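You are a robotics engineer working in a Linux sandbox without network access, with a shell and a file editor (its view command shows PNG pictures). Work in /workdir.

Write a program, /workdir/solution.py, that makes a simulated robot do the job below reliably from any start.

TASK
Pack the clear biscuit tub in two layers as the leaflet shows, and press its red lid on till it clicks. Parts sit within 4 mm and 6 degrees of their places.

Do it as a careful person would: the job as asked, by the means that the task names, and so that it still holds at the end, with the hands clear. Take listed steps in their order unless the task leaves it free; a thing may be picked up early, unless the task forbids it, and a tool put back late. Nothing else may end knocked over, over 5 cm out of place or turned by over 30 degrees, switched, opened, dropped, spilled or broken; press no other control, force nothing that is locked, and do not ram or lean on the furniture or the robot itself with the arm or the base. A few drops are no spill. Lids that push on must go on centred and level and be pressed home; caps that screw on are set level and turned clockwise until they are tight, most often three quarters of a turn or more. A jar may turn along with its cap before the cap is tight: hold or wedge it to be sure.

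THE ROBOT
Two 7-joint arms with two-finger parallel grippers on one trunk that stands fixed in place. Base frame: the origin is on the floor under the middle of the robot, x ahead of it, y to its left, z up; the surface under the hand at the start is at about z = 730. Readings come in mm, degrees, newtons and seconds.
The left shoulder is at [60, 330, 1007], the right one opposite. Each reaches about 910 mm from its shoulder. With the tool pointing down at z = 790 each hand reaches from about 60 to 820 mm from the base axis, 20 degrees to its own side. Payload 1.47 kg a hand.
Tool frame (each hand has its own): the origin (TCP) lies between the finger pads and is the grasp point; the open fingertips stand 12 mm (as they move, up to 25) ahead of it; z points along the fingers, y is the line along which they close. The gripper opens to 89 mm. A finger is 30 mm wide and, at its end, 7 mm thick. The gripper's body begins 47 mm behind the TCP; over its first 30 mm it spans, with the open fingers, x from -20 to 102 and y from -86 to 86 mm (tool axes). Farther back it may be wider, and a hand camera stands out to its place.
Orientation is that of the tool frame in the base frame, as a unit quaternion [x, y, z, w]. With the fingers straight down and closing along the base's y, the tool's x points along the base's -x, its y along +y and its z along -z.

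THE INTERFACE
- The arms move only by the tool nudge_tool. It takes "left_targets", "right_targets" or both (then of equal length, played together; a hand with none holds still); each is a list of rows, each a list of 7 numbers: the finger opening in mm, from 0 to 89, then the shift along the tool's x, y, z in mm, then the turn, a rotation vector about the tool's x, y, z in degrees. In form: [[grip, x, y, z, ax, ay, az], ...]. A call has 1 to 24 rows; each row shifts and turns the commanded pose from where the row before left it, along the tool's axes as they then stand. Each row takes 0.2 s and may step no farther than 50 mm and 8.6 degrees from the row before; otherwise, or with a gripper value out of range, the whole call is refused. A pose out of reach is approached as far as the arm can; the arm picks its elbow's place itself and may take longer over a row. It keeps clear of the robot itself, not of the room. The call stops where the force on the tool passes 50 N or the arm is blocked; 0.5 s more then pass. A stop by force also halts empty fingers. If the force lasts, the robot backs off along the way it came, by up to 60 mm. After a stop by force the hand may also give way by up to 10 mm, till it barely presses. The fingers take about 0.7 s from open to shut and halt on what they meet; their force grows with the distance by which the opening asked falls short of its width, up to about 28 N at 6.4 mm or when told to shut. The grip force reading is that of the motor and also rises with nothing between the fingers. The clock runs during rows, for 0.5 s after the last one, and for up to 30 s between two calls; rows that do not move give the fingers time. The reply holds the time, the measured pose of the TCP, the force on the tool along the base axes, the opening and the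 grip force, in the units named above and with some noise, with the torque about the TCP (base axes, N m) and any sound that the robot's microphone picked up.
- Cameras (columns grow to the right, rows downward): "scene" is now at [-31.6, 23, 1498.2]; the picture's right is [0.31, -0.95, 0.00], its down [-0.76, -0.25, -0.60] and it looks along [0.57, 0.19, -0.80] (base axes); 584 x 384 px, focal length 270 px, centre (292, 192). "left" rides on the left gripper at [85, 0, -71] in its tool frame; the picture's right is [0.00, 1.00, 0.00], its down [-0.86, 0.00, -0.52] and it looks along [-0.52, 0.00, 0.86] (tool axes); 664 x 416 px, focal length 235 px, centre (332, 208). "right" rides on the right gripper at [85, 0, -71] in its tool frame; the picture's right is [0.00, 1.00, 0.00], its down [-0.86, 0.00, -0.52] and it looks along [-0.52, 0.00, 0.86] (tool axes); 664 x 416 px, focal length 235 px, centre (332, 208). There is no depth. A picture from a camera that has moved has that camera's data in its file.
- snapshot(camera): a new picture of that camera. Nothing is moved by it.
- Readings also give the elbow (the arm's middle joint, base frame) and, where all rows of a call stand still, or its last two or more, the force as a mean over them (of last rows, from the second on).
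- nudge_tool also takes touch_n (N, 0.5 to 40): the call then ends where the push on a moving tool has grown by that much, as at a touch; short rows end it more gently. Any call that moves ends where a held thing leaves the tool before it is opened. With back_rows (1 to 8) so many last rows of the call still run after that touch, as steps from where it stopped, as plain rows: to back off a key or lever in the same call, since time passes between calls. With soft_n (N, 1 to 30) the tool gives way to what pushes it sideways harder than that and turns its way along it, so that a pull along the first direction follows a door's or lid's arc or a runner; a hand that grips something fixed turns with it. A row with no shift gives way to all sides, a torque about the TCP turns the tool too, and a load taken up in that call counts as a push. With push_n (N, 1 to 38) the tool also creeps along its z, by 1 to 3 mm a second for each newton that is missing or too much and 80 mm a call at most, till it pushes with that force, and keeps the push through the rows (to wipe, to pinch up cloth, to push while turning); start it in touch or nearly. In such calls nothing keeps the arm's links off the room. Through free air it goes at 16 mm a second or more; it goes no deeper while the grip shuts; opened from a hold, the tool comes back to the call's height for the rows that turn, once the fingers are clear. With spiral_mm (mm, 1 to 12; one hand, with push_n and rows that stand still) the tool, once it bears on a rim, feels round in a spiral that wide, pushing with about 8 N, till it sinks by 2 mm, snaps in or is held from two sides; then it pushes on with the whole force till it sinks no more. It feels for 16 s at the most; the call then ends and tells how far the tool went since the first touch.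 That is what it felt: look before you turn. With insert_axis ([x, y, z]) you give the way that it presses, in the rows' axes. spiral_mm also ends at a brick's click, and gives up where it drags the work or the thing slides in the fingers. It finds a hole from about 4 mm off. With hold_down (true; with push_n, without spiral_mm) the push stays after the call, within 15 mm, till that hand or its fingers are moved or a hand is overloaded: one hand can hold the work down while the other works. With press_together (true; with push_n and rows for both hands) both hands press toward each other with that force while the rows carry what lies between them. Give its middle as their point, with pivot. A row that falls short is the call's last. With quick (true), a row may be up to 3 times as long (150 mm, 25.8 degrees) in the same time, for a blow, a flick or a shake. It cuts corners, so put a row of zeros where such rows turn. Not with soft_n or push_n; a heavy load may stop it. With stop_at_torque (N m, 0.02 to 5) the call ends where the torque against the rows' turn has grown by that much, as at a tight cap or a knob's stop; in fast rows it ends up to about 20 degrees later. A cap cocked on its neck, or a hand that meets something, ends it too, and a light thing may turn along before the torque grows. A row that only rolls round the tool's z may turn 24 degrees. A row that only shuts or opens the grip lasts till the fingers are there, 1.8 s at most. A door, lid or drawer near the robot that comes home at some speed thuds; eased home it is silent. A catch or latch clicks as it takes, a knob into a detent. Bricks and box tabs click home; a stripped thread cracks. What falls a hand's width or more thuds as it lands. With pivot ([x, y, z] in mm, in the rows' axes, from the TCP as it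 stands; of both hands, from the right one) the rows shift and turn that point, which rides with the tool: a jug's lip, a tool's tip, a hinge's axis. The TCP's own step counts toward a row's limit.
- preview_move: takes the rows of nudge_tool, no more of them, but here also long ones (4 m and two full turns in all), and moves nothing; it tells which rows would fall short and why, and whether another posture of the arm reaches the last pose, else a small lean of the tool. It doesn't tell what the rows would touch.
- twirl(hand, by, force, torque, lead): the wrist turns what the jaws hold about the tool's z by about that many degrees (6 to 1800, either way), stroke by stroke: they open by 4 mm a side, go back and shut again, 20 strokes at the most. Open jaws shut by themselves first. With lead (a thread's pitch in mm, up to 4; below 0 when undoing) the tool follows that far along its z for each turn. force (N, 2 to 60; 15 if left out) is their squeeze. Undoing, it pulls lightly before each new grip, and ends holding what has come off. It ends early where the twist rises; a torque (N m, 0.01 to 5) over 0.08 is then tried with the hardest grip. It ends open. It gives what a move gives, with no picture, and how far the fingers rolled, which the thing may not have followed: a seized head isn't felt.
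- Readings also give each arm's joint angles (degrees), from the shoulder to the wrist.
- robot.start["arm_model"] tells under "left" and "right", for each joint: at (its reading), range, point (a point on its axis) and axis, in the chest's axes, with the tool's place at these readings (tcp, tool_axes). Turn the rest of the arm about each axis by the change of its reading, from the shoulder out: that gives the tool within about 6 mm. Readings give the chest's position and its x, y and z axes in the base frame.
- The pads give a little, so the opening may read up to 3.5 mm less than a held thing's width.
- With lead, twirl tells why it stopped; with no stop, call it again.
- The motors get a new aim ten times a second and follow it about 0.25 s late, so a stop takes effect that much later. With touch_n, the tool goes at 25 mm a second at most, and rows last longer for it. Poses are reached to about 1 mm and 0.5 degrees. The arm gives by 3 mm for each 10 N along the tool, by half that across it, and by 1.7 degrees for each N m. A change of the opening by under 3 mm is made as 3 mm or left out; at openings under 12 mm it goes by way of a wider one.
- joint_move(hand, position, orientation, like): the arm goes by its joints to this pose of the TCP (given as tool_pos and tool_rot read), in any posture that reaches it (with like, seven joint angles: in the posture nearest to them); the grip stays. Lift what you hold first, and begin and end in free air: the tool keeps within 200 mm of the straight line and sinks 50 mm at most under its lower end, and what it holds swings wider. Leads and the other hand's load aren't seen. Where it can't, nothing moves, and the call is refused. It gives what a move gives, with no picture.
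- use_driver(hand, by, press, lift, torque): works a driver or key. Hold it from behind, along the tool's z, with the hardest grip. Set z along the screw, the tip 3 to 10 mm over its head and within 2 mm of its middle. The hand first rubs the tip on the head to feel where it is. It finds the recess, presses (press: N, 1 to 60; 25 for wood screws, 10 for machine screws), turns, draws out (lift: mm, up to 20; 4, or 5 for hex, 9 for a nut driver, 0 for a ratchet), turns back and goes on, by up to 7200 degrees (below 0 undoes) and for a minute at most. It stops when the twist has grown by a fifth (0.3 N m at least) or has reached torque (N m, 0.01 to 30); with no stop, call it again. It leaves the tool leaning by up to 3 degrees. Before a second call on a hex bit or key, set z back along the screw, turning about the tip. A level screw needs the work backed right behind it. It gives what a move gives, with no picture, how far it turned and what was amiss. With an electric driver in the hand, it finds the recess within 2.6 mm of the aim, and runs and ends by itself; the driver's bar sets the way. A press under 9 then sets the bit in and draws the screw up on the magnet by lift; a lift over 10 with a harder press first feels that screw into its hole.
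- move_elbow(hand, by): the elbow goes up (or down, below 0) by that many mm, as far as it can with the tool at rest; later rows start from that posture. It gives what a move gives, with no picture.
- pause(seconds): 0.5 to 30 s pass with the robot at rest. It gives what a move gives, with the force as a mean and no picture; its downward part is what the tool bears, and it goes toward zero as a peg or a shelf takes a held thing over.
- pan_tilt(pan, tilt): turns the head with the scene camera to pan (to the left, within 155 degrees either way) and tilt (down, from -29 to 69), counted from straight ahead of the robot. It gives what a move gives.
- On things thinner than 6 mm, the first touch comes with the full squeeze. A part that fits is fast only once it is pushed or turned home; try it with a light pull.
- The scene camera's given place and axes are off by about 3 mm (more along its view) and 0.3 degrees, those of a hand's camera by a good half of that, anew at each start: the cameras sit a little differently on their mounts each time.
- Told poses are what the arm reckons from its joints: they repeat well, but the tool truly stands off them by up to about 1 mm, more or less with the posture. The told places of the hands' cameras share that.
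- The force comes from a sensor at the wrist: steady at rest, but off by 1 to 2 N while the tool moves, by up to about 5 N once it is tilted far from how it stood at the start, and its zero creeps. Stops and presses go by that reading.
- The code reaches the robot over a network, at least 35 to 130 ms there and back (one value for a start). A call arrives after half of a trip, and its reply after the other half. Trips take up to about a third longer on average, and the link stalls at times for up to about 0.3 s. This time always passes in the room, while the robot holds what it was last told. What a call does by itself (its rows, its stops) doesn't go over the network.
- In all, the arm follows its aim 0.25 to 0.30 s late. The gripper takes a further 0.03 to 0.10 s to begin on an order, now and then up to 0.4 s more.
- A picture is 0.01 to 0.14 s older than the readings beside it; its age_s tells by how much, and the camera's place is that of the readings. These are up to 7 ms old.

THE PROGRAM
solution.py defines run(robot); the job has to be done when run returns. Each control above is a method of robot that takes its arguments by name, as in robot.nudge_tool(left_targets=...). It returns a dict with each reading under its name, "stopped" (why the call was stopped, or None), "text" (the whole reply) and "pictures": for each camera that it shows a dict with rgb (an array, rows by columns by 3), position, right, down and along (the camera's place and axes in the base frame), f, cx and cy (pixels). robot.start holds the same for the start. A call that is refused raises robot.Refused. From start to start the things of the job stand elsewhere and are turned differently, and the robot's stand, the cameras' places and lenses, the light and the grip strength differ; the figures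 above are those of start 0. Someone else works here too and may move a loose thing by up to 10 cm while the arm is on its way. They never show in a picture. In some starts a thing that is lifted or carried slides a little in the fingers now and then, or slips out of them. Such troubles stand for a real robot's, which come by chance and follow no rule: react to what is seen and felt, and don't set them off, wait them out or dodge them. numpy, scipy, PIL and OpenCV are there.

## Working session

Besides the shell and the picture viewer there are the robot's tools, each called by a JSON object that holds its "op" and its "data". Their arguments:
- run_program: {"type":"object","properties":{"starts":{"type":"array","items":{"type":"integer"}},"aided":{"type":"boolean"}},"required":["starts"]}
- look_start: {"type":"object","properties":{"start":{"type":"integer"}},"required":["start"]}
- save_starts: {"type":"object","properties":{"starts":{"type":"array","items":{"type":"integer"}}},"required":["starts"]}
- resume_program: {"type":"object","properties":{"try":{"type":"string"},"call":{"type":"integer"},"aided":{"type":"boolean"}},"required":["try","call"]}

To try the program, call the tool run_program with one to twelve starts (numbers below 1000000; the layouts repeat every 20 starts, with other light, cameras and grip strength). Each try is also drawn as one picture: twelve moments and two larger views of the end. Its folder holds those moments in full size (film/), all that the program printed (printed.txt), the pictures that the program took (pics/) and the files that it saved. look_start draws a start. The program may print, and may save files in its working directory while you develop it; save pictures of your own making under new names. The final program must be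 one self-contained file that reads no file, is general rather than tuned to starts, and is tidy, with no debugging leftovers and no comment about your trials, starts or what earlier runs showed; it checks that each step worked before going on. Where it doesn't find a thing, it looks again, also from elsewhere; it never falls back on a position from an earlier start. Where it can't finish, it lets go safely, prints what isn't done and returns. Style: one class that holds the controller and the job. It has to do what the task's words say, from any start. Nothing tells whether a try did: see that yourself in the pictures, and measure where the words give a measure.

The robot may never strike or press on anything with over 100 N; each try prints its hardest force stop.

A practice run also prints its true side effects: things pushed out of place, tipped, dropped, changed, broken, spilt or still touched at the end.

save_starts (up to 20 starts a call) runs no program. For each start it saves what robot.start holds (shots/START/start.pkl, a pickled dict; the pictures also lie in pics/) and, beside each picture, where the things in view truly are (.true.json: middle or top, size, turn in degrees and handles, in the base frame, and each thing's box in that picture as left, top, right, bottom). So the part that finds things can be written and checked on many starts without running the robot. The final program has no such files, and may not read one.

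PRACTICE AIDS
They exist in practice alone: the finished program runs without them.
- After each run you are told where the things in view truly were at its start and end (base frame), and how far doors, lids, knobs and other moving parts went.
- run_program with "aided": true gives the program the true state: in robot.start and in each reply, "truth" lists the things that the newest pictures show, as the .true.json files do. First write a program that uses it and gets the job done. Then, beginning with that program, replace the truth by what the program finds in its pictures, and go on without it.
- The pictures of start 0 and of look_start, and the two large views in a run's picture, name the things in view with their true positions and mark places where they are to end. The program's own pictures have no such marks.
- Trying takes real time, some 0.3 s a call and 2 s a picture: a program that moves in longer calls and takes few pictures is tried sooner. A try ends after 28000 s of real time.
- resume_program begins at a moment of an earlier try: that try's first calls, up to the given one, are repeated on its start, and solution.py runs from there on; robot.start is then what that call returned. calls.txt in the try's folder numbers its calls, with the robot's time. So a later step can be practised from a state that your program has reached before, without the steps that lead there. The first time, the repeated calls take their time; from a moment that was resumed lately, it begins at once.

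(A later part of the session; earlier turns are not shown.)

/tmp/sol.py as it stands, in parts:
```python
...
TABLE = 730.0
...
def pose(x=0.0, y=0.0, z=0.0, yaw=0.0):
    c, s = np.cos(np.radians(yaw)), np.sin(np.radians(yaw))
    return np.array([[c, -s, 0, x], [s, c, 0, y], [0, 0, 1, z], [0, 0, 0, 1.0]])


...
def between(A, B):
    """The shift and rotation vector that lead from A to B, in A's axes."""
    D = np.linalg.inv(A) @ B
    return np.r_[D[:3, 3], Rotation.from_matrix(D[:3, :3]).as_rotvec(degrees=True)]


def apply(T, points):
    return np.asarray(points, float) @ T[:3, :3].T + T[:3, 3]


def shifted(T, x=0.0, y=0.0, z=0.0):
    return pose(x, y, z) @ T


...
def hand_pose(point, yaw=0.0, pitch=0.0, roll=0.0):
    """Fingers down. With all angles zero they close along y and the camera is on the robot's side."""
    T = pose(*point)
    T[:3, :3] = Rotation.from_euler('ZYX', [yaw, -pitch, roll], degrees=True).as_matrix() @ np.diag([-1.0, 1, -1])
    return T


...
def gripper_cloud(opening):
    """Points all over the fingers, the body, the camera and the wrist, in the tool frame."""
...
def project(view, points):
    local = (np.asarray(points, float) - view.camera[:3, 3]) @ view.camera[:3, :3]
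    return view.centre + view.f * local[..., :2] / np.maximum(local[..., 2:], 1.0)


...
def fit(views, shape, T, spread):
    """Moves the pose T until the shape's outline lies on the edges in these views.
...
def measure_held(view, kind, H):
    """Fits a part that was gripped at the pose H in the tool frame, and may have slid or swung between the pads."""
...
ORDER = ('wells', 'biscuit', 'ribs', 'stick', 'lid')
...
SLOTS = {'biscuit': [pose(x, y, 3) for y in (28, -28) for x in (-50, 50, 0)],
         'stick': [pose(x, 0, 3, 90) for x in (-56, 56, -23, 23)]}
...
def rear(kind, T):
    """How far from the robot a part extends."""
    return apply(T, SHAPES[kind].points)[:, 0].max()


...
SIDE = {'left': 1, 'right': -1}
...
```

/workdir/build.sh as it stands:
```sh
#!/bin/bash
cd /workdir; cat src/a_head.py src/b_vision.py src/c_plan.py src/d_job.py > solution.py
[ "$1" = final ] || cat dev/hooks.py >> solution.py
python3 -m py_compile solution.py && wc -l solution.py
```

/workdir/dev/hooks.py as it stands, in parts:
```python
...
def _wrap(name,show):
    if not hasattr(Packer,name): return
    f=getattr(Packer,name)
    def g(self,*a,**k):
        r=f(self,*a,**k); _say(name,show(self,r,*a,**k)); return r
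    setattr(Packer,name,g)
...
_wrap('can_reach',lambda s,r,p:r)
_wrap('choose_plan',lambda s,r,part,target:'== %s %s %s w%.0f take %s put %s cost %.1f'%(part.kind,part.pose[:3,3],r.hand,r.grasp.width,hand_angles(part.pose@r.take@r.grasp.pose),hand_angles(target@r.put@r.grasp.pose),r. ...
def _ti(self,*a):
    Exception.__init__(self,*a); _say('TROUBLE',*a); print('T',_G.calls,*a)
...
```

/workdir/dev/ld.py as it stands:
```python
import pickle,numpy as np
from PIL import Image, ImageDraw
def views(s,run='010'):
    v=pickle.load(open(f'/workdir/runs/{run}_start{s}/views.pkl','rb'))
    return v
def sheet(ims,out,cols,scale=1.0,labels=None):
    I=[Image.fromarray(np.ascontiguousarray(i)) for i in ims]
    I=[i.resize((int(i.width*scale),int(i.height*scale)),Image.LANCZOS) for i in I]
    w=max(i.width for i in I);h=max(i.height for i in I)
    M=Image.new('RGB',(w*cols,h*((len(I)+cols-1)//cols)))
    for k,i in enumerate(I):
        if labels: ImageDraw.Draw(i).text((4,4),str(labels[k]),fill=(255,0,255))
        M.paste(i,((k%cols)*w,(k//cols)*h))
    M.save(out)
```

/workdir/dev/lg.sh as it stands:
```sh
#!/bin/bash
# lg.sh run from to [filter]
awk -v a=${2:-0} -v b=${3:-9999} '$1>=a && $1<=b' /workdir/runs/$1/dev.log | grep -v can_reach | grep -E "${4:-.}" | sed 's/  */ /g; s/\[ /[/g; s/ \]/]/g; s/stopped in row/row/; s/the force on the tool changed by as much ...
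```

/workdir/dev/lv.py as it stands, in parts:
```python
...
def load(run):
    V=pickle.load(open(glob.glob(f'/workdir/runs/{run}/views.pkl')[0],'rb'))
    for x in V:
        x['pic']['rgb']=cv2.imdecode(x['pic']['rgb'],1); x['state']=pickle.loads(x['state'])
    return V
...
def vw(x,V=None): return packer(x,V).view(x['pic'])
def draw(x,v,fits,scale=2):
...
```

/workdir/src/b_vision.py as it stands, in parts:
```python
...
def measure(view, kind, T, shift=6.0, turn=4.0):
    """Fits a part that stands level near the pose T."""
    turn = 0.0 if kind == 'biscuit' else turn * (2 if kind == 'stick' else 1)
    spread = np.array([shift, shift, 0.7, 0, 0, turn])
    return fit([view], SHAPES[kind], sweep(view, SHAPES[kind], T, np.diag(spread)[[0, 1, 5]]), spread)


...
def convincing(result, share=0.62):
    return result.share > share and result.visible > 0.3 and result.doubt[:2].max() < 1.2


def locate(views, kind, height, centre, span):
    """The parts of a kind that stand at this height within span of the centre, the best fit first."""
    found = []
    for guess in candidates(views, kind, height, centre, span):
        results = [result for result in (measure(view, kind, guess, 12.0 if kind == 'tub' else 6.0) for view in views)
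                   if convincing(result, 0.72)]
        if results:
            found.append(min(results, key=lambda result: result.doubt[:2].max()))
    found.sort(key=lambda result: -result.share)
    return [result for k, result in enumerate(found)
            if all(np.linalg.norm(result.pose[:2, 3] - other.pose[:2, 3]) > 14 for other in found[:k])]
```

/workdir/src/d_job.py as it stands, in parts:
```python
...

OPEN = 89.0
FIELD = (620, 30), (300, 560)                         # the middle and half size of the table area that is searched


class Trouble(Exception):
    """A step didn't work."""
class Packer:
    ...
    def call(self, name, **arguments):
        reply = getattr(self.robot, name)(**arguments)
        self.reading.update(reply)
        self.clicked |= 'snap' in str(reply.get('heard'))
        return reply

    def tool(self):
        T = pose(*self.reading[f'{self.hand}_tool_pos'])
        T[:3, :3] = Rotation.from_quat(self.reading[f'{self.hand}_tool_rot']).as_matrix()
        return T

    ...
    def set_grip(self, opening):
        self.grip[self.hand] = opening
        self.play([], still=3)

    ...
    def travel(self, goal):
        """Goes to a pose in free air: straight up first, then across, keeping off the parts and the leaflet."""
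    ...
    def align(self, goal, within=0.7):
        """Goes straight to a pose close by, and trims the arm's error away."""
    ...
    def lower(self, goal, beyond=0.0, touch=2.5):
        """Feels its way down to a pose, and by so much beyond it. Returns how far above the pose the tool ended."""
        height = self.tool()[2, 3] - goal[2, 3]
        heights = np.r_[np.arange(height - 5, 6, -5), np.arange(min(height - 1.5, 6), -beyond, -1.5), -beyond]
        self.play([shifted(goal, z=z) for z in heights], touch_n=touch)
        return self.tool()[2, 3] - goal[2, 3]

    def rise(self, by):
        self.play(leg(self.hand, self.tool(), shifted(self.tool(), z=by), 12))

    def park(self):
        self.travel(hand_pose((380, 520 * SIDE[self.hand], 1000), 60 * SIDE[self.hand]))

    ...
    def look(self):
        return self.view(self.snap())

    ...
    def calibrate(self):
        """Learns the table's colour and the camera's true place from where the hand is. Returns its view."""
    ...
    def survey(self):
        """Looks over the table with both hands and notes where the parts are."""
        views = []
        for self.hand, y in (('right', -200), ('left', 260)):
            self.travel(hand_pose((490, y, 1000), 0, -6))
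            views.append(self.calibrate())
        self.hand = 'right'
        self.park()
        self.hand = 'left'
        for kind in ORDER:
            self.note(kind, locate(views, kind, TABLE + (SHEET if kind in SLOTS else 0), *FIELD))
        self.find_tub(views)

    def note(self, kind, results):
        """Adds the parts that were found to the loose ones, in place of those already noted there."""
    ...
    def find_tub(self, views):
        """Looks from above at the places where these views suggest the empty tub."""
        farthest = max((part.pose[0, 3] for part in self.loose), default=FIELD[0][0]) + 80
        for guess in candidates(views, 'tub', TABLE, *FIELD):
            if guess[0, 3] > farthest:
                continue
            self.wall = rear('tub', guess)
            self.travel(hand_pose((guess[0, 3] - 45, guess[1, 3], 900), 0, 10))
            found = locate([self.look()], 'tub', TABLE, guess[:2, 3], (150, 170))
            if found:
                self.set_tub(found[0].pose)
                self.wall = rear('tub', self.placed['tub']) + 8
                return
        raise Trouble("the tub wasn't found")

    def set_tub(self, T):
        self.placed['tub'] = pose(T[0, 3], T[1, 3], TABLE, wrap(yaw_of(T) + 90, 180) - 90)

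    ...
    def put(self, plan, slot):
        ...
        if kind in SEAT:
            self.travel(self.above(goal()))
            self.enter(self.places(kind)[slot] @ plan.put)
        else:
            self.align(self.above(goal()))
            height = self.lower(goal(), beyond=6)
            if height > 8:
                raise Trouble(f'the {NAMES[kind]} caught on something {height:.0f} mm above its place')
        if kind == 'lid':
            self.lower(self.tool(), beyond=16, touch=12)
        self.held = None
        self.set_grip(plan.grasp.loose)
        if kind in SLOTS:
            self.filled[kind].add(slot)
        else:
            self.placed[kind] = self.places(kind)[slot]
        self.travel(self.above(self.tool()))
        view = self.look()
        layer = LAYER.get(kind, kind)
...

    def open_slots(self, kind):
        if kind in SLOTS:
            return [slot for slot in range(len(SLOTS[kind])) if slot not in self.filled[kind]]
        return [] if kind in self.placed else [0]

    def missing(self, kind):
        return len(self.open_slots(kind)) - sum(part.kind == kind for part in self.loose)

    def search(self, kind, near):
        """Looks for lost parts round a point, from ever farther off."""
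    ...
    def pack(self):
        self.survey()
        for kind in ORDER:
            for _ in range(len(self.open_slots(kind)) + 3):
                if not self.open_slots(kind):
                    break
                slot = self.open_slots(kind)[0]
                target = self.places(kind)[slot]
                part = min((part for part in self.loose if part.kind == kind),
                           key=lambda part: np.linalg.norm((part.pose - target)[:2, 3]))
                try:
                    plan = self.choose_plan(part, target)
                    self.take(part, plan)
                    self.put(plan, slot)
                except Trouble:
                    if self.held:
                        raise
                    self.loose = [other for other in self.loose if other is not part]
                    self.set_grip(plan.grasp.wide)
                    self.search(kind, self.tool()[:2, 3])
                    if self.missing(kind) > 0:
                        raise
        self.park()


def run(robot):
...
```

View /tmp/m.png

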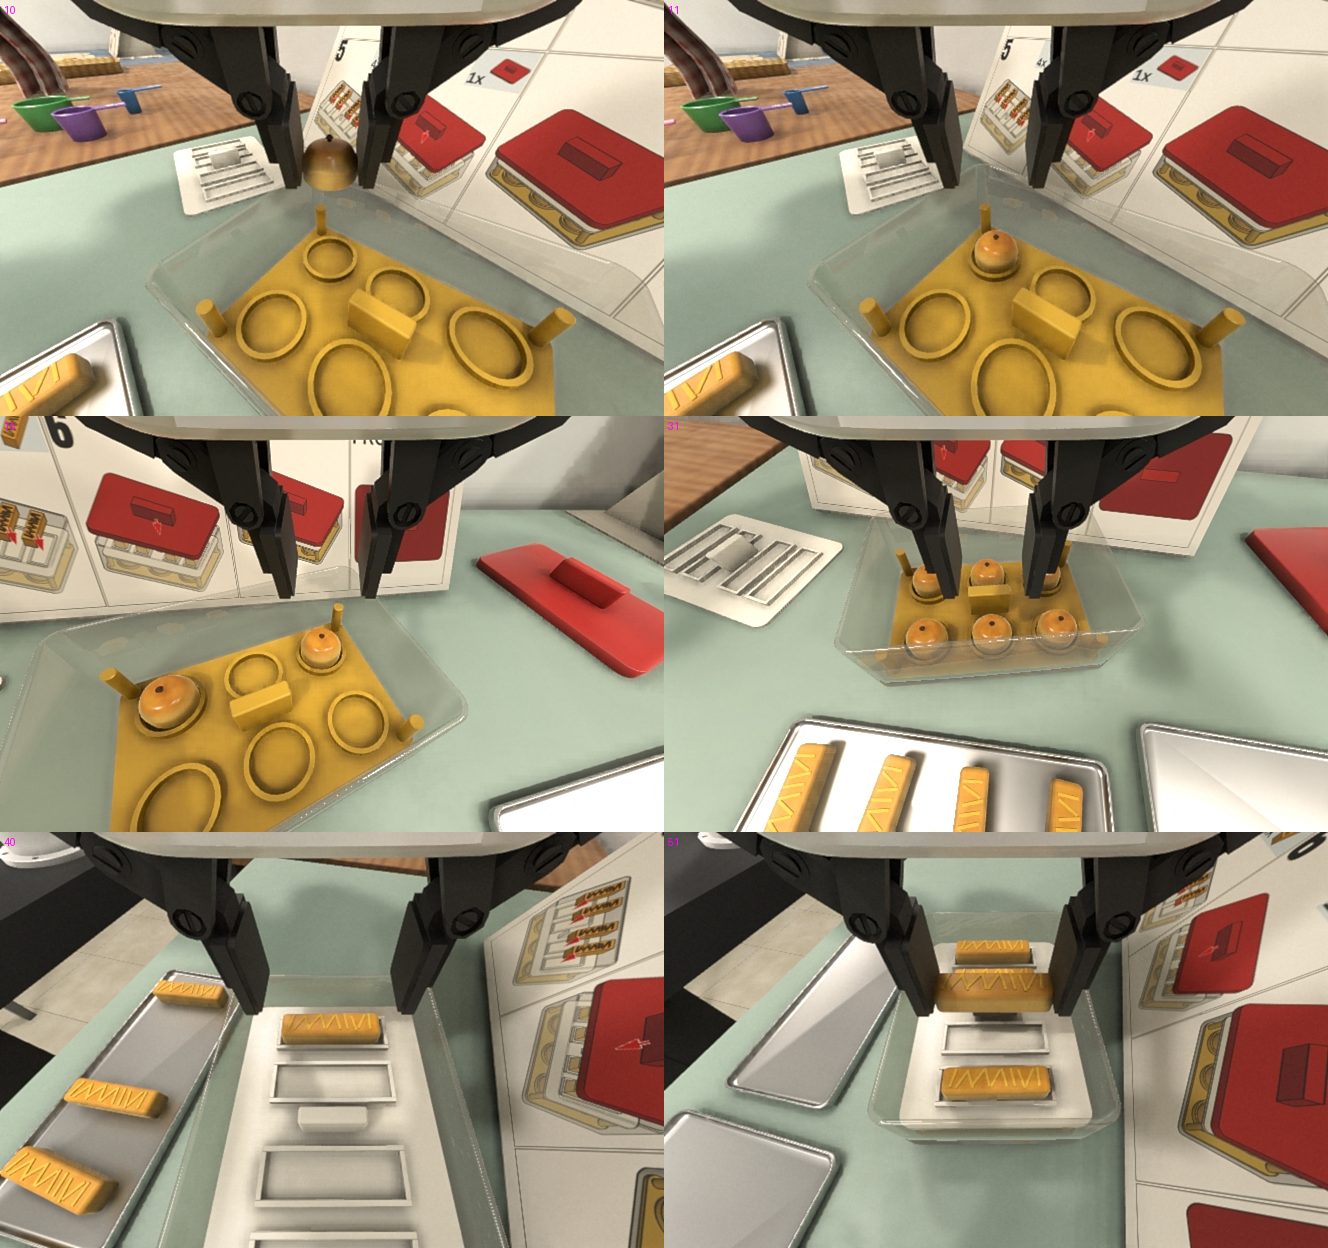

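```bash
cd /workdir; python3 - <<'E'
import re
p='src/d_job.py'; s=open(p).read()
s=s.replace("""OPEN = 89.0
""","""OPEN = 89.0
POSTURE = [-72, 38, 102, 111, -34, 86, -140]          # elbow forward and half out: no joint is near its end over the table
""")
s=s.replace("""        for self.hand, y in (('right', -200), ('left', 260)):
            self.travel(hand_pose((490, y, 1000), 0, -6))
            views.append(self.calibrate())
""","""        for self.hand in ('right', 'left'):
            self.unfold(hand_pose((490, 30 + 230 * SIDE[self.hand], 1000), 0, -6))
            views.append(self.calibrate())
""")
s=s.replace("""    def park(self):
""","""    def unfold(self, goal):
        \"\"\"Brings the arm into its working posture, at a pose high above the table.\"\"\"
        self.travel(goal)
        try:
            self.call('joint_move', hand=self.hand, position=goal[:3, 3].tolist(), like=POSTURE,
                      orientation=Rotation.from_matrix(goal[:3, :3]).as_quat().tolist())
        except self.robot.Refused as refusal:
            print(f'The {self.hand} arm keeps its posture: {refusal}')

    def park(self):
""")
s=s.replace("""            found = locate([self.look()], 'tub', TABLE, guess[:2, 3], (150, 170))
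            if found:
                self.set_tub(found[0].pose)
                self.wall = rear('tub', self.placed['tub']) + 8
                return
""","""            for first in locate([self.look()], 'tub', TABLE, guess[:2, 3], (150, 170), 0.5)[:2]:
                self.travel(hand_pose((first.pose[0, 3] - 20, first.pose[1, 3] + 25, 880), 0, 15))
                second = measure(self.look(), 'tub', first.pose)
                if convincing(second, 0.5) and np.linalg.norm(between(first.pose, second.pose)) < 4:
                    self.set_tub(second.pose)
                    self.wall = rear('tub', self.placed['tub']) + 8
                    return
""")
s=s.replace("""        if kind == 'lid':
            self.lower(self.tool(), beyond=16, touch=12)
""","")
s=s.replace("""    def open_slots(self, kind):
""","""    def press_lid(self):
        \"\"\"Presses on the middle of the lid's handle with shut fingers, harder each time, till it has clicked.\"\"\"
        self.set_grip(0)
        tips = apply(self.tool(), gripper_cloud(0))
        tip = tips[tips[:, 2] < tips[:, 2].min() + 1].mean(axis=0)
        goal = shifted(self.tool(), *(apply(self.placed['lid'], (0, 0, 35)) - tip))
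        for force in (9, 16, 24):
            self.align(shifted(goal, z=8))
            self.lower(goal, beyond=force + 6, touch=force)
            self.rise(12)
            if self.clicked:
                return
        raise Trouble("the lid didn't click")

    def open_slots(self, kind):
""")
s=s.replace("""                    if self.missing(kind) > 0:
                        raise
        self.park()
""","""                    if self.missing(kind) > 0:
                        raise
        self.press_lid()
        self.park()
""")
s=s.replace("""                slot = self.open_slots(kind)[0]
""","""                slot = self.open_slots(kind)[0]
                if not any(part.kind == kind for part in self.loose):
                    self.search(kind, self.home[kind])
""")
s=s.replace("""        self.find_tub(views)

""","""        self.home = {kind: np.mean([part.pose[:2, 3] for part in self.loose if part.kind == kind], axis=0) for kind in ORDER}
        self.find_tub(views)

""")
open(p,'w').write(s)
p='src/b_vision.py'; s=open(p).read()
s=s.replace("def locate(views, kind, height, centre, span):","def locate(views, kind, height, centre, span, share=0.72):").replace("if convincing(result, 0.72)]","if convincing(result, share)]")
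open(p,'w').write(s)
p='dev/hooks.py'; s=open(p).read()
s=s.replace("""cost %.1f'%(""","""cost %.1f q %s'%(""").replace("r.cost))","r.cost,np.array(s.reading[s.hand+'_joint angles']).round().astype(int)))")
s=s.replace("def _ti(self","_wrap('unfold',lambda s,r,g:np.array(s.reading[s.hand+'_joint angles']))\ndef _ti(self")
open(p,'w').write(s)
E
./build.sh
```

```text
1082 solution.py
```

{"op": "run_program", "data": {"starts": [2,5,6,7,9,11], "aided": true}}

```text
start 2: the program ran to its end; ended at 347 s after 227 calls; force stops 0; side effects: none; picture: runs/021_start2/film.png
truly, at the start (base frame, mm): biscuit tub middle [627.0, 113.0, 761.0], turned 93.0 degrees; well insert middle [484.0, 310.0, 744.0], turned -92.0 degrees; ribbed insert middle [637.0, 340.0, 741.0], turned -104.0 degrees; pineapple biscuit middle [542.0, -80.0, 745.0], turned 88.0 degrees; pineapple biscuit middle [540.0, -139.0, 745.0], turned 128.0 degrees; pineapple biscuit middle [539.0, -198.0, 745.0], turned 168.0 degrees; pineapple biscuit middle [483.0, -78.0, 745.0], turned -152.0 degrees; pineapple biscuit middle [482.0, -137.0, 745.0], turned -112.0 degrees; pineapple biscuit middle [480.0, -196.0, 745.0], turned -72.0 degrees; cheese stick middle [488.0, 178.0, 741.0], turned -81.0 degrees; cheese stick middle [491.0, 131.0, 741.0], turned -90.0 degrees; cheese stick middle [494.0, 85.0, 741.0], turned -83.0 degrees; cheese stick middle [497.0, 38.0, 741.0], turned -92.0 degrees; tub lid middle [660.0, -105.0, 747.0], turned -90.0 degrees; biscuit sheet middle [511.0, -138.0, 734.0], turned -92.0 degrees; cheese stick sheet middle [493.0, 108.0, 734.0], turned -86.0 degrees
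truly, at the end (base frame, mm): biscuit tub middle [627.0, 113.0, 761.0], turned 93.0 degrees; well insert middle [627.0, 113.0, 748.0], turned -87.0 degrees; ribbed insert middle [627.0, 113.0, 774.0], turned 93.0 degrees; cheese stick middle [625.0, 168.0, 773.0], turned -87.0 degrees; cheese stick middle [626.0, 135.0, 773.0], turned -87.0 degrees; cheese stick middle [629.0, 89.0, 773.0], turned -86.0 degrees; cheese stick middle [630.0, 56.0, 773.0], turned -87.0 degrees; tub lid middle [627.0, 113.0, 803.0], turned -87.0 degrees; measuring cup middle [409.0, 587.0, 750.0], turned -84.0 degrees; chilled dough roll middle [487.0, -595.0, 759.0], turned 90.0 degrees; six-sided end ring middle [485.0, -480.0, 738.0], turned -90.0 degrees; measuring cup middle [537.0, 585.0, 750.0], turned -90.0 degrees; saucer middle [487.0, -595.0, 736.0], turned 90.0 degrees; measuring cup middle [365.0, 683.0, 750.0], turned -96.0 degrees; measuring cup middle [492.0, 682.0, 750.0], turned -102.0 degrees; plunger knob middle [572.0, -480.0, 744.0], turned 90.0 degrees
calls 227 pics 59 real 376 robot 347.3 click True

start 5: the program ran to its end; ended at 368 s after 250 calls; force stops 0; side effects: none; picture: runs/021_start5/film.png
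truly, at the start (base frame, mm): biscuit tub middle [642.0, 141.0, 761.0], turned -83.0 degrees; well insert middle [502.0, 367.0, 744.0], turned -94.0 degrees; ribbed insert middle [642.0, 360.0, 741.0], turned -88.0 degrees; pineapple biscuit middle [534.0, -42.0, 745.0], turned 95.0 degrees; pineapple biscuit middle [539.0, -101.0, 745.0], turned 135.0 degrees; pineapple biscuit middle [544.0, -160.0, 745.0], turned 175.0 degrees; pineapple biscuit middle [476.0, -47.0, 745.0], turned -145.0 degrees; pineapple biscuit middle [481.0, -106.0, 745.0], turned -105.0 degrees; pineapple biscuit middle [485.0, -165.0, 745.0], turned -65.0 degrees; cheese stick middle [475.0, 193.0, 741.0], turned -85.0 degrees; cheese stick middle [474.0, 146.0, 741.0], turned -94.0 degrees; cheese stick middle [474.0, 99.0, 741.0], turned -87.0 degrees; cheese stick middle [474.0, 52.0, 741.0], turned -96.0 degrees; tub lid middle [660.0, -105.0, 747.0], turned -90.0 degrees; cheese stick sheet middle [474.0, 122.0, 734.0], turned -90.0 degrees; biscuit sheet middle [510.0, -103.0, 734.0], turned -85.0 degrees
truly, at the end (base frame, mm): biscuit tub middle [643.0, 141.0, 761.0], turned -83.0 degrees; well insert middle [644.0, 140.0, 748.0], turned -83.0 degrees; ribbed insert middle [643.0, 140.0, 774.0], turned -83.0 degrees; tub lid middle [643.0, 141.0, 803.0], turned -83.0 degrees; measuring cup middle [409.0, 587.0, 750.0], turned -84.0 degrees; chilled dough roll middle [487.0, -595.0, 759.0], turned 90.0 degrees; six-sided end ring middle [485.0, -480.0, 738.0], turned -90.0 degrees; saucer middle [487.0, -595.0, 736.0], turned 90.0 degrees; measuring cup middle [537.0, 585.0, 750.0], turned -90.0 degrees; measuring cup middle [365.0, 683.0, 750.0], turned -96.0 degrees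; plunger knob middle [572.0, -480.0, 744.0], turned 90.0 degrees; measuring cup middle [492.0, 682.0, 750.0], turned -102.0 degrees; barrel cap middle [550.0, -385.0, 737.0], turned 90.0 degrees; press barrel middle [650.0, -395.0, 780.0], turned 90.0 degrees; measuring cup middle [613.0, 690.0, 750.0], turned -78.0 degrees; plunger middle [650.0, -480.0, 776.0], turned 90.0 degrees
T 114 the pineapple biscuit isn't where it was
T 150 the cheese stick isn't where it was
calls 250 pics 65 real 399 robot 368.1 click True

start 6: the program ran to its end; ended at 335 s after 232 calls; force stops 0; side effects: none; picture: runs/021_start6/film.png
truly, at the start (base frame, mm): biscuit tub middle [623.0, 71.0, 761.0], turned -79.0 degrees; well insert middle [510.0, 300.0, 744.0], turned -86.0 degrees; ribbed insert middle [654.0, 302.0, 741.0], turned -84.0 degrees; pineapple biscuit middle [525.0, -134.0, 745.0], turned 86.0 degrees; pineapple biscuit middle [520.0, -193.0, 745.0], turned 126.0 degrees; pineapple biscuit middle [516.0, -252.0, 745.0], turned 166.0 degrees; pineapple biscuit middle [466.0, -130.0, 745.0], turned -154.0 degrees; pineapple biscuit middle [462.0, -188.0, 745.0], turned -114.0 degrees; pineapple biscuit middle [457.0, -247.0, 745.0], turned -74.0 degrees; cheese stick middle [480.0, 106.0, 741.0], turned -83.0 degrees; cheese stick middle [482.0, 59.0, 741.0], turned -92.0 degrees; cheese stick middle [484.0, 12.0, 741.0], turned -85.0 degrees; cheese stick middle [486.0, -35.0, 741.0], turned -94.0 degrees; tub lid middle [668.0, -287.0, 747.0], turned 79.0 degrees; biscuit sheet middle [491.0, -191.0, 734.0], turned -94.0 degrees; cheese stick sheet middle [483.0, 36.0, 734.0], turned -88.0 degrees
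truly, at the end (base frame, mm): biscuit tub middle [624.0, 71.0, 761.0], turned -78.0 degrees; well insert middle [625.0, 70.0, 748.0], turned -78.0 degrees; ribbed insert middle [625.0, 71.0, 774.0], turned -78.0 degrees; cheese stick middle [614.0, 124.0, 773.0], turned -78.0 degrees; cheese stick middle [621.0, 93.0, 773.0], turned -78.0 degrees; cheese stick middle [638.0, 15.0, 773.0], turned -79.0 degrees; cheese stick middle [630.0, 48.0, 773.0], turned -78.0 degrees; tub lid middle [625.0, 71.0, 803.0], turned 102.0 degrees; measuring cup middle [409.0, 537.0, 750.0], turned -84.0 degrees; measuring cup middle [365.0, 633.0, 750.0], turned -96.0 degrees; six-sided end ring middle [485.0, -530.0, 738.0], turned -90.0 degrees; measuring cup middle [537.0, 535.0, 750.0], turned -90.0 degrees; chilled dough roll middle [487.0, -645.0, 759.0], turned 90.0 degrees; measuring cup middle [492.0, 632.0, 750.0], turned -102.0 degrees; saucer middle [487.0, -645.0, 736.0], turned 90.0 degrees; plunger knob middle [572.0, -530.0, 744.0], turned 90.0 degrees
T 125 the ribbed insert isn't where it was
calls 232 pics 62 real 374 robot 335.3 click True

start 7: the program ran to its end; ended at 357 s after 243 calls; force stops 0; side effects: none; picture: runs/021_start7/film.png
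truly, at the start (base frame, mm): biscuit tub middle [634.0, 51.0, 761.0], turned -92.0 degrees; well insert middle [502.0, 282.0, 744.0], turned -101.0 degrees; ribbed insert middle [650.0, 297.0, 741.0], turned -93.0 degrees; pineapple biscuit middle [513.0, -111.0, 745.0], turned 88.0 degrees; pineapple biscuit middle [511.0, -170.0, 745.0], turned 128.0 degrees; pineapple biscuit middle [509.0, -229.0, 745.0], turned 168.0 degrees; pineapple biscuit middle [454.0, -109.0, 745.0], turned -152.0 degrees; pineapple biscuit middle [452.0, -168.0, 745.0], turned -112.0 degrees; pineapple biscuit middle [451.0, -227.0, 745.0], turned -72.0 degrees; cheese stick middle [501.0, 121.0, 741.0], turned -87.0 degrees; cheese stick middle [500.0, 74.0, 741.0], turned -96.0 degrees; cheese stick middle [498.0, 27.0, 741.0], turned -89.0 degrees; cheese stick middle [496.0, -20.0, 741.0], turned -98.0 degrees; tub lid middle [673.0, -197.0, 747.0], turned -68.0 degrees; biscuit sheet middle [482.0, -169.0, 734.0], turned -92.0 degrees; barrel cap middle [550.0, -435.0, 737.0], turned 90.0 degrees
truly, at the end (base frame, mm): biscuit tub middle [636.0, 52.0, 761.0], turned -92.0 degrees; well insert middle [636.0, 51.0, 748.0], turned -92.0 degrees; ribbed insert middle [635.0, 51.0, 774.0], turned -93.0 degrees; cheese stick middle [638.0, 106.0, 773.0], turned -92.0 degrees; cheese stick middle [637.0, 73.0, 773.0], turned -93.0 degrees; cheese stick middle [635.0, 28.0, 773.0], turned -93.0 degrees; cheese stick middle [634.0, -5.0, 773.0], turned -93.0 degrees; tub lid middle [636.0, 52.0, 803.0], turned 88.0 degrees; measuring cup middle [409.0, 537.0, 750.0], turned -84.0 degrees; measuring cup middle [365.0, 633.0, 750.0], turned -96.0 degrees; six-sided end ring middle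 [485.0, -530.0, 738.0], turned -90.0 degrees; measuring cup middle [537.0, 535.0, 750.0], turned -90.0 degrees; chilled dough roll middle [487.0, -645.0, 759.0], turned 90.0 degrees; measuring cup middle [492.0, 632.0, 750.0], turned -102.0 degrees; saucer middle [487.0, -645.0, 736.0], turned 90.0 degrees; plunger knob middle [572.0, -530.0, 744.0], turned 90.0 degrees
T 66 the pineapple biscuit isn't where it was
calls 243 pics 64 real 392 robot 357.0 click True

start 9: the program ran to its end; ended at 363 s after 240 calls; force stops 0; side effects: none; picture: runs/021_start9/film.png
truly, at the start (base frame, mm): biscuit tub middle [624.0, 190.0, 761.0], turned -85.0 degrees; well insert middle [493.0, 412.0, 744.0], turned -74.0 degrees; ribbed insert middle [637.0, 379.0, 741.0], turned -90.0 degrees; pineapple biscuit middle [541.0, -4.0, 745.0], turned 87.0 degrees; pineapple biscuit middle [537.0, -63.0, 745.0], turned 127.0 degrees; pineapple biscuit middle [534.0, -122.0, 745.0], turned 167.0 degrees; pineapple biscuit middle [482.0, -1.0, 745.0], turned -153.0 degrees; pineapple biscuit middle [479.0, -60.0, 745.0], turned -113.0 degrees; pineapple biscuit middle [475.0, -118.0, 745.0], turned -73.0 degrees; cheese stick middle [461.0, 260.0, 741.0], turned -83.0 degrees; cheese stick middle [463.0, 213.0, 741.0], turned -92.0 degrees; cheese stick middle [464.0, 166.0, 741.0], turned -85.0 degrees; cheese stick middle [466.0, 119.0, 741.0], turned -94.0 degrees; tub lid middle [655.0, -47.0, 747.0], turned -91.0 degrees; cheese stick sheet middle [464.0, 189.0, 734.0], turned -88.0 degrees; biscuit sheet middle [508.0, -61.0, 734.0], turned -93.0 degrees
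truly, at the end (base frame, mm): biscuit tub middle [625.0, 190.0, 761.0], turned -85.0 degrees; well insert middle [627.0, 189.0, 748.0], turned -84.0 degrees; ribbed insert middle [625.0, 190.0, 774.0], turned 96.0 degrees; tub lid middle [626.0, 190.0, 803.0], turned -84.0 degrees; chilled dough roll middle [487.0, -545.0, 759.0], turned 90.0 degrees; measuring cup middle [409.0, 637.0, 750.0], turned -84.0 degrees; saucer middle [487.0, -545.0, 736.0], turned 90.0 degrees; six-sided end ring middle [485.0, -430.0, 738.0], turned -90.0 degrees; measuring cup middle [537.0, 635.0, 750.0], turned -90.0 degrees; plunger knob middle [572.0, -430.0, 744.0], turned 90.0 degrees; measuring cup middle [364.0, 733.0, 750.0], turned -96.0 degrees; measuring cup middle [492.0, 732.0, 750.0], turned -102.0 degrees; press stand middle [615.0, -610.0, 749.0], turned -90.0 degrees; barrel cap middle [550.0, -335.0, 737.0], turned 90.0 degrees; plunger middle [650.0, -430.0, 776.0], turned 90.0 degrees; press barrel middle [650.0, -345.0, 780.0], turned 90.0 degrees
calls 240 pics 61 real 376 robot 362.9 click True

start 11: the program ran to its end; ended at 291 s after 189 calls; force stops 0; side effects: none; picture: runs/021_start11/film.png
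truly, at the start (base frame, mm): biscuit tub middle [747.0, 185.0, 761.0], turned -95.0 degrees; well insert middle [574.0, 391.0, 744.0], turned -89.0 degrees; ribbed insert middle [761.0, 411.0, 741.0], turned -92.0 degrees; pineapple biscuit middle [644.0, 12.0, 745.0], turned 88.0 degrees; pineapple biscuit middle [642.0, -47.0, 745.0], turned 128.0 degrees; pineapple biscuit middle [640.0, -106.0, 745.0], turned 168.0 degrees; pineapple biscuit middle [585.0, 14.0, 745.0], turned -152.0 degrees; pineapple biscuit middle [583.0, -45.0, 745.0], turned -112.0 degrees; pineapple biscuit middle [581.0, -104.0, 745.0], turned -72.0 degrees; cheese stick middle [608.0, 249.0, 741.0], turned -86.0 degrees; cheese stick middle [608.0, 202.0, 741.0], turned -95.0 degrees; cheese stick middle [607.0, 155.0, 741.0], turned -88.0 degrees; cheese stick middle [607.0, 108.0, 741.0], turned -97.0 degrees; tub lid middle [760.0, -55.0, 747.0], turned -90.0 degrees; cheese stick sheet middle [607.0, 178.0, 734.0], turned -91.0 degrees; measuring cup middle [509.0, 637.0, 750.0], turned -84.0 degrees
truly, at the end (base frame, mm): biscuit tub middle [747.0, 185.0, 761.0], turned -95.0 degrees; well insert middle [746.0, 183.0, 748.0], turned 85.0 degrees; ribbed insert middle [745.0, 184.0, 774.0], turned -95.0 degrees; pineapple biscuit middle [715.0, 137.0, 748.0], turned 118.0 degrees; pineapple biscuit middle [722.0, 237.0, 748.0], turned 57.0 degrees; pineapple biscuit middle [719.0, 185.0, 748.0], turned -70.0 degrees; cheese stick middle [750.0, 239.0, 773.0], turned -95.0 degrees; cheese stick middle [741.0, 128.0, 773.0], turned -95.0 degrees; cheese stick middle [607.0, 155.0, 741.0], turned -88.0 degrees; cheese stick middle [607.0, 108.0, 741.0], turned -97.0 degrees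; tub lid middle [760.0, -55.0, 747.0], turned -90.0 degrees; cheese stick sheet middle [607.0, 178.0, 734.0], turned -91.0 degrees; chilled dough roll middle [587.0, -545.0, 759.0], turned 90.0 degrees; saucer middle [587.0, -545.0, 736.0], turned 90.0 degrees; six-sided end ring middle [585.0, -430.0, 738.0], turned -90.0 degrees; biscuit sheet middle [613.0, -46.0, 734.0], turned -92.0 degrees
T 180 the cheese stick isn't where it was
Not done: the cheese stick isn't where it was
calls 189 pics 51 real 310 robot 291.1 click False
```

```bash
cd /workdir; dev/lg.sh 021_start11 176 200; echo; dev/lg.sh 021_start5 111 120; dev/lg.sh 021_start5 147 158; echo; dev/lg.sh 021_start6 122 132;  echo; dev/lg.sh 021_start7 63 72; grep -h "choose_plan\|unfold" runs/021_start11/dev.log | sed 's/  */ /g' | cut -c1-170
```

```text
177 snap 45 l [740.5 130.2 829.] [85.4 -9.7 -0.2]
177 fit ribs 1 [745. 182.7 762.7] y-94.7 t0.0 sh 0.82 vis 0.67 dbt 0.15 ERR [0. -1.3 -0.3] 0.3 tilt 0
178 choose_plan == stick [549.6 312.2 733.9] left w58 take [90.2 -5. -0.] put [85.3 -5. 0.] cost 3.2 q [-6 66 45 51 -32 72 -69]
180 snap 46 l [549.5 314.2 826.7] [90. -5.1 -0.1]
180 fit stick 1 [549.6 312.2 733.9] y-179.8 t0.0 sh 0.00 vis 1.00 dbt 6.00 ERR [-57.4 157.2 -0.1] -1.8 tilt 0
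180 TROUBLE the cheese stick isn't where it was
181 set_grip 68.0 -> 68.0 0.0
183 snap 47 l [529.9 313.2 900.3] [0.1 -0.1 0.1]
183 locate stick 1 [(607, 155, 734, 0.81)]
185 snap 48 l [509.6 314. 1000.3] [0.2 -0.1 0.1]
185 locate stick 0 []
187 snap 49 l [490.8 434.9 959.2] [0. -0. -0.2]
187 locate stick 1 [(608, 155, 734, 0.82)]
189 snap 50 l [489.4 193.2 960.1] [0. -0. -0.2]
189 locate stick 1 [(608, 155, 734, 0.97)]

112 snap 29 l [485. -164.9 830.9] [-0.1 -0. 0.]
112 fit biscuit 1 [484.9 -165.3 733.9] y0.0 t0.0 sh 0.98 vis 1.00 dbt 0.38 ERR [-0.1 -0.3 -0.1] tilt 0
113 align [0.7 0.3 -0.3 -0. 0. -0.1]
114 snap 30 l [485.6 -165.6 787.9] [-0.1 -0. 0.]
114 fit biscuit 2 [484.9 -165.3 734.] y0.0 t0.0 sh 0.49 vis 1.00 dbt 0.68 ERR [3.9 -88.3 0.] tilt 0
114 fit biscuit 1 [484.9 -165.3 733.9] y0.0 t0.0 sh 0.00 vis 1.00 dbt 2.00 ERR [3.9 -88.3 -0.1] tilt 0
114 TROUBLE the pineapple biscuit isn't where it was
115 set_grip 39.5 -> 39.3 0.1
117 snap 31 l [464.6 -165. 899.9] [-0.1 0.2 -0.3]
117 locate biscuit 1 [(480, -77, 734, 0.91)]
118 choose_plan == biscuit [480.2 -77.5 733.8] left w28 take [0. 0. 0.] put [1.6 0. 0.] cost 0.0 q [12 56 66 74 -50 80 -105]
120 snap 32 l [479.9 -77.4 830.7] [0.3 0.1 0.2]
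120 fit biscuit 1 [480.1 -77.7 733.8] y0.0 t0.0 sh 0.99 vis 1.00 dbt 0.38 ERR [-0.9 -0.7 -0.2] tilt 0
147 snap 40 l [642.5 139.7 830.7] [6.8 -0. -0.3]
147 fit ribs 1 [642.5 139.4 763.] y-83.2 t0.0 sh 0.99 vis 0.86 dbt 0.09 ERR [-0.5 -0.6 0.] -0.2 tilt 0
148 choose_plan == stick [516.2 287.3 734.] left w58 take [85.9 0. 0.] put [96.8 -0. -0.] cost 0.9 q [-26 57 64 87 -53 70 -127]
150 snap 41 l [515.9 287.4 832.1] [86.2 0.1 -0.1]
150 fit stick 1 [515.7 289.6 734.] y-4.1 t0.0 sh 0.00 vis 1.00 dbt 6.00 ERR [40.7 96.6 -0.] -9.1 tilt 0
150 TROUBLE the cheese stick isn't where it was
151 set_grip 68.0 -> 68.1 0.1
153 snap 42 l [496.2 287.6 900.] [-0.3 -0.2 -0.1]
153 locate stick 2 [(475, 191, 734, 0.86), (474, 144, 734, 0.84)]
154 choose_plan == stick [474.6 191.3 733.8] left w58 take [95. -0. 0.] put [96.8 -0. -0.] cost 1.0 q [-80 42 96 126 -46 68 -140]
156 snap 43 l [474.6 191. 824.8] [95.4 0.2 -0.1]
156 fit stick 1 [473.8 192.5 734.1] y4.4 t0.0 sh 0.90 vis 1.00 dbt 0.36 ERR [-1.2 -0.5 0.1] -0.6 tilt 0
157 align [-0.3 0.5 0.2 -0.1 -0.1 0.]
158 snap 44 l [474.3 192.2 785.6] [94.5 -0.1 -0.1]
158 fit stick 2 [474.1 191.9 735.3] y4.6 t0.0 sh 0.87 vis 1.00 dbt 0.31 ERR [-0.9 -1.1 1.3] -0.4 tilt 0
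158 fit stick 1 [474.2 192.4 734.7] y4.7 t0.0 sh 0.82 vis 1.00 dbt 0.36 ERR [-0.8 -0.6 0.7] -0.3 tilt 0
158 align [0.3 0.2 1.1 -0.1 -0.1 -0.2]

123 snap 33 l [653.6 302.9 830.4] [6.7 -0.2 -0.1]
123 fit ribs 1 [653.6 302. 729.8] y96.4 t0.0 sh 1.00 vis 0.90 dbt 0.10 ERR [-0.4 0. -0.2] 0.4 tilt 0
124 align [0.5 0.2 -0.1 -0.1 -0.1 0.2]
125 snap 34 l [654.1 301.9 787.5] [6.7 -0.1 -0.1]
125 fit ribs 2 [653.6 302. 729.8] y96.4 t0.0 sh 0.58 vis 0.88 dbt 0.10 ERR [68.6 7. -0.2] 1.4 tilt 0
125 fit ribs 1 [652.3 301.6 729.7] y95.7 t0.0 sh 0.16 vis 0.86 dbt 0.48 ERR [67.3 6.6 -0.3] 0.7 tilt 0
125 TROUBLE the ribbed insert isn't where it was
126 set_grip 22.0 -> 21.6 0.1
128 snap 35 l [559.3 301.9 899.3] [-0.3 0.1 0.1]
128 locate ribs 1 [(585, 295, 730, 1.0)]
129 choose_plan == ribs [584.9 295.3 729.9] left w8 take [5.2 0. 0.] put [11.4 -0. 0.] cost 0.1 q [-65 35 79 114 -39 64 -150]
131 snap 36 l [585.2 295.2 830.8] [5.3 -0.1 0.1]
131 fit ribs 1 [584.6 295.5 729.6] y95.2 t0.0 sh 1.00 vis 0.90 dbt 0.10 ERR [-0.4 0.5 -0.4] 0.2 tilt 0
132 align [-0. -0.4 0.3 0.1 0. 0.1]

64 snap 17 l [454.1 -108.7 830.2] [-0.2 0.1 -0.2]
64 fit biscuit 1 [453.4 -109.1 734.] y0.0 t0.0 sh 1.00 vis 1.00 dbt 0.37 ERR [-0.6 -0.1 -0.] tilt 0
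65 align [-0.2 -0.3 0.1 -0.2 0. 0.2]
66 snap 18 l [453.2 -108.8 788.3] [0.2 -0. -0.2]
66 fit biscuit 2 [453.2 -109.1 734.3] y0.0 t0.0 sh 0.50 vis 1.00 dbt 0.65 ERR [-31.8 38.9 0.3] tilt 0
66 fit biscuit 1 [452.1 -108.1 734.] y0.0 t0.0 sh 0.00 vis 1.00 dbt 2.00 ERR [-32.9 39.9 -0.] tilt 0
66 TROUBLE the pineapple biscuit isn't where it was
67 set_grip 39.5 -> 38.7 0.2
69 snap 19 l [433.6 -109.5 899.6] [-0.2 -0.1 0.3]
69 locate biscuit 4 [(450, -228, 734, 1.0), (485, -149, 734, 1.0), (452, -169, 734, 1.0), (509, -230, 734, 1.0)]
70 choose_plan == biscuit [485.3 -149.1 733.8] left w28 take [5. 0. 0.] put [-1.8 0. -0.] cost 0.1 q [-2 47 71 93 -46 74 -103]
72 snap 20 l [485.3 -148.8 830.3] [5.2 0.2 -0.1]
72 fit biscuit 1 [485.9 -148.3 733.9] y0.0 t0.0 sh 0.99 vis 1.00 dbt 0.39 ERR [0.9 -0.3 -0.1] tilt 0
2 unfold [ -65.1 36.9 99.6 108.9 -32.6 84.7 -136.6]
5 unfold [ -74.7 39.7 103.4 111.2 -35. 86.7 -141.4]
12 choose_plan == wells [574.3 392.1 729.7] left w32 take [-179. 10. 0.] put [-4.4 10. -0. ] cost 1.9 q [ -31 55 64 83 -60 62 -139]
31 choose_plan == biscuit [643.8 13. 733.9] left w28 take [-0. 15. 0.] put [35.3 15. 0. ] cost 8.8 q [ -22 63 60 71 -59 66 -146]
47 choose_plan == biscuit [643.4 -46.3 734. ] left w28 take [ 85. -15. 0.] put [130.5 -15. 0. ] cost 10.0 q [ -15 62 50 63 -60 67 -109]
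65 choose_plan == biscuit [585. 15. 733.9] left w28 take [-0. 10. 0.] put [ 0.6 10. 0. ] cost 2.0 q [-12 62 46 64 -37 56 -21]
81 choose_plan == biscuit [583.4 -45.2 733.9] left w28 take [ 0. 0. -8.] put [170.5 0. -8. ] cost 8.9 q [ -15 66 56 59 -57 68 -145]
98 choose_plan == biscuit [ 640.2 -106.2 733.9] left w28 take [ 70. -10. -11.] put [ 20.5 -10. -11. ] cost 13.4 q [ -8 52 30 68 -34 68 17]
113 choose_plan == biscuit [ 582.5 -104. 734. ] left w28 take [-5. 5. 0.] put [-4.8 5. 0. ] cost 0.3 q [ -15 69 60 54 -41 78 -131]
128 choose_plan == ribs [761.2 411.6 729.9] left w8 take [178.1 -10. -0. ] put [175.6 -10. 0. ] cost 2.3 q [ -22 60 58 73 -54 68 -147]
150 choose_plan == stick [611.7 249.7 734. ] left w58 take [94.2 -0. 0. ] put [85.4 -0. 0. ] cost 3.0 q [ -8 50 31 74 -31 53 24]
163 choose_plan == stick [607.2 202.3 733.9] left w58 take [ 84.9 -10. 0. ] put [ 85.4 -10. 0. ] cost 4.3 q [-12 63 42 54 -39 75 -72]
178 choose_plan == stick [549.6 312.2 733.9] left w58 take [90.2 -5. -0. ] put [85.3 -5. 0. ] cost 3.2 q [ -6 66 45 51 -32 72 -69]
```

```bash
cd /workdir; cat > dev/slides.py <<'E'
import sys,re,glob
import numpy as np
for f in sorted(sum([glob.glob(f'/workdir/runs/{a}/dev.log') for a in sys.argv[1:]],[])):
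    out=[];kind=None;fit=None
    for l in open(f):
        if 'choose_plan' in l: kind=l.split()[3]; first=True
        m=re.match(r'(\d+)\s+fit (\w+) 1 .* t([\d.]+) sh ([\d.]+)',l)
        if m: fit=m
        m=re.match(r'(\d+) see_held \[(.*)\]',l)
        if m and first:
            v=np.array(m[2].split(),float); first=False
            out.append('%s%.1f(%s)'%(kind[0],v[2],fit[4][1:]))
        m=re.match(r'(\d+) lower h (\S+)',l)
        if m and kind and not first: out[-1]+='h'+m[2]
    print(f.split('/')[3],' '.join(out))
E
python3 dev/slides.py '021_*' '018_*' '017_*'
```

```text
017_start0 w34.4(.95)h0.5 b30.5(.47)h2.7 b30.7(.60)h2.5 b30.2(.70)h0.4 b29.6(.87)h2.3 b30.0(.08)h2.2 b30.2(.37)h-0.0 r33.3(.98)h0.5 s27.2(.98)h0.9 s27.2(.96)h1.1 s27.2(.96)h2.3 s27.2(.60)h2.2
017_start1 w41.2(.96)h0.1 b30.0(.50)h4.5 b30.0(.00)h2.4 b30.8(.80)h1.1 b30.0(.10)h2.3 b30.1(.37)h2.9 b30.2(.17)h0.6 r34.3(.70)h-0.1 s27.2(.98)h1.1 s27.2(.94)h1.9 s27.2(.96)h3.4 s27.2(.88)h2.5
017_start2 w35.0(.93)h0.2 b30.5(.45)h3.3 b30.1(.47)h2.8
017_start3 w35.5(.96)h-0.0 b30.0(.42)h2.8 b30.2(.44)h2.9 b30.1(.45)h1.3 b29.7(.94)h3.2 b31.3(.29)h3.1 b30.2(.11)h1.4 r34.3(.98)h-0.5 s27.2(.00)h0.3 s24.8(.97)h3.8 s27.2(.96)h2.2 s27.2(.61)h1.2
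018_start2 w39.2(.95)h0.9 b30.5(.47)h3.0 b30.1(.51)h2.9
018_start4 w32.6(.89)h0.6 b30.5(.47)h2.2 b30.2(.55)h2.6 b29.7(.67)h0.8 b30.0(.11)h1.8 b31.4(.80)h2.1 b30.2(.28)h1.1 r33.8(.89)h0.3 s27.3(.00)h0.2 s27.8(.00)h0.9 s28.0(.00)h0.3 s27.4(.65)h-0.4 l34.4(.84)h0.4h-0.2
018_start5 w35.1(.96)h0.5 b30.5(.44)h3.7 b31.3(.46)h3.1 b30.0(.61)h0.4 b31.1(.76)h0.8
021_start11 w34.6(.85)h-0.1 b30.0(.46)h2.1 b30.0(.02)h3.7 b30.1(.46)h1.7 b29.4(.72)h2.3 b32.3(.24)h1.5 b30.2(.17)h1.0 r36.6(.00)h-0.6 s27.5(.00)h1.0 s26.2(.00)h1.6
021_start2 w34.7(.95)h-0.5 b30.0(.47)h2.4 b31.0(.62)h2.5 b30.2(.57)h1.0 b30.1(.93)h2.7 b30.2(.23)h2.3 b30.2(.19)h0.6 r34.4(.91)h-0.7 s28.0(.00)h-0.3 s29.8(.99)h-0.3 s30.5(.00)h-0.2 s28.5(.60)h3.2 l35.6(.79)h0.3h0.2
021_start5 w35.0(.96)h0.1 b30.2(.53)h3.1 b31.3(.00)h2.8 b30.5(.62)h0.8 b30.7(.84)h1.0 b31.3(.14)h2.8 b30.2(.32)h0.5 r34.0(.96)h0.3 s29.2(.00)h-0.3 s28.0(.97)h4.4 s28.7(.00)h-0.1 s27.7(.62)h0.3 l36.5(.72)h6.7h0.3h0.4
021_start6 w32.4(.87)h-0.0 b29.9(.61)h3.2 b31.3(.40)h2.9 b30.2(.54)h0.8 b30.2(.92)h1.6 b30.0(.11)h1.8 b30.2(.22)h1.0 r33.3(.90)h-0.2 s28.6(.00)h-0.3 s28.9(.94)h0.1 s28.3(.99)h0.5 s27.2(.58)h4.1 l34.9(.74)h0.6h0.5
021_start7 w34.8(.96)h0.4 b30.2(.49)h2.2 b31.3(.06)h2.9 b30.2(.54)h0.3 b30.2(.80)h1.7 b30.0(.13)h2.2 b30.2(.15)h0.6 r33.4(.90)h0.2 s29.0(.00)h0.3 s27.9(.99)h0.4 s27.6(.00)h0.5 s28.8(.70)h0.4 l35.1(.78)h4.8h5.5h0.5h0.4
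021_start9 w35.2(.96)h58.5h-0.3 b29.7(.68)h3.2 b31.3(.00)h2.1 b31.4(.72)h0.1 b30.4(.88)h1.3 b30.0(.04)h2.6 b30.2(.10)h0.8 r35.0(.87)h-0.8 s27.3(.00)h-0.1 s28.7(.98)h-0.3 s28.5(.00)h-0.5 s28.9(.64)h4.0 l35.4(.80)h-0.4h0.4
```

```bash
cd /workdir; cat > dev/t_held.py <<'E'
exec(open('/workdir/dev/lv.py').read().split("if __name__")[0])
V=load(sys.argv[1]); ims=[];lab=[]
for i,x in enumerate(V):
    h=x['state']['held']
    if h and h.kind in SLOTS:
        v=vw(x); r=measure_held(v,h.kind,h.pose)
        im=draw(x,v,[r],3); c=project(v,apply(v.tool@h.pose,(0,0,8)))*3; c=(im.shape[1]-int(c[0]),im.shape[0]-int(c[1]))
        ims.append(im[c[1]-150:c[1]+150,c[0]-220:c[0]+220]); lab.append('%d %.2f'%(i,r.share))
sheet(ims[:12],'/tmp/m.png',3,1,lab)
E
python3 dev/t_held.py 021_start2
```

```text
(no output)
```

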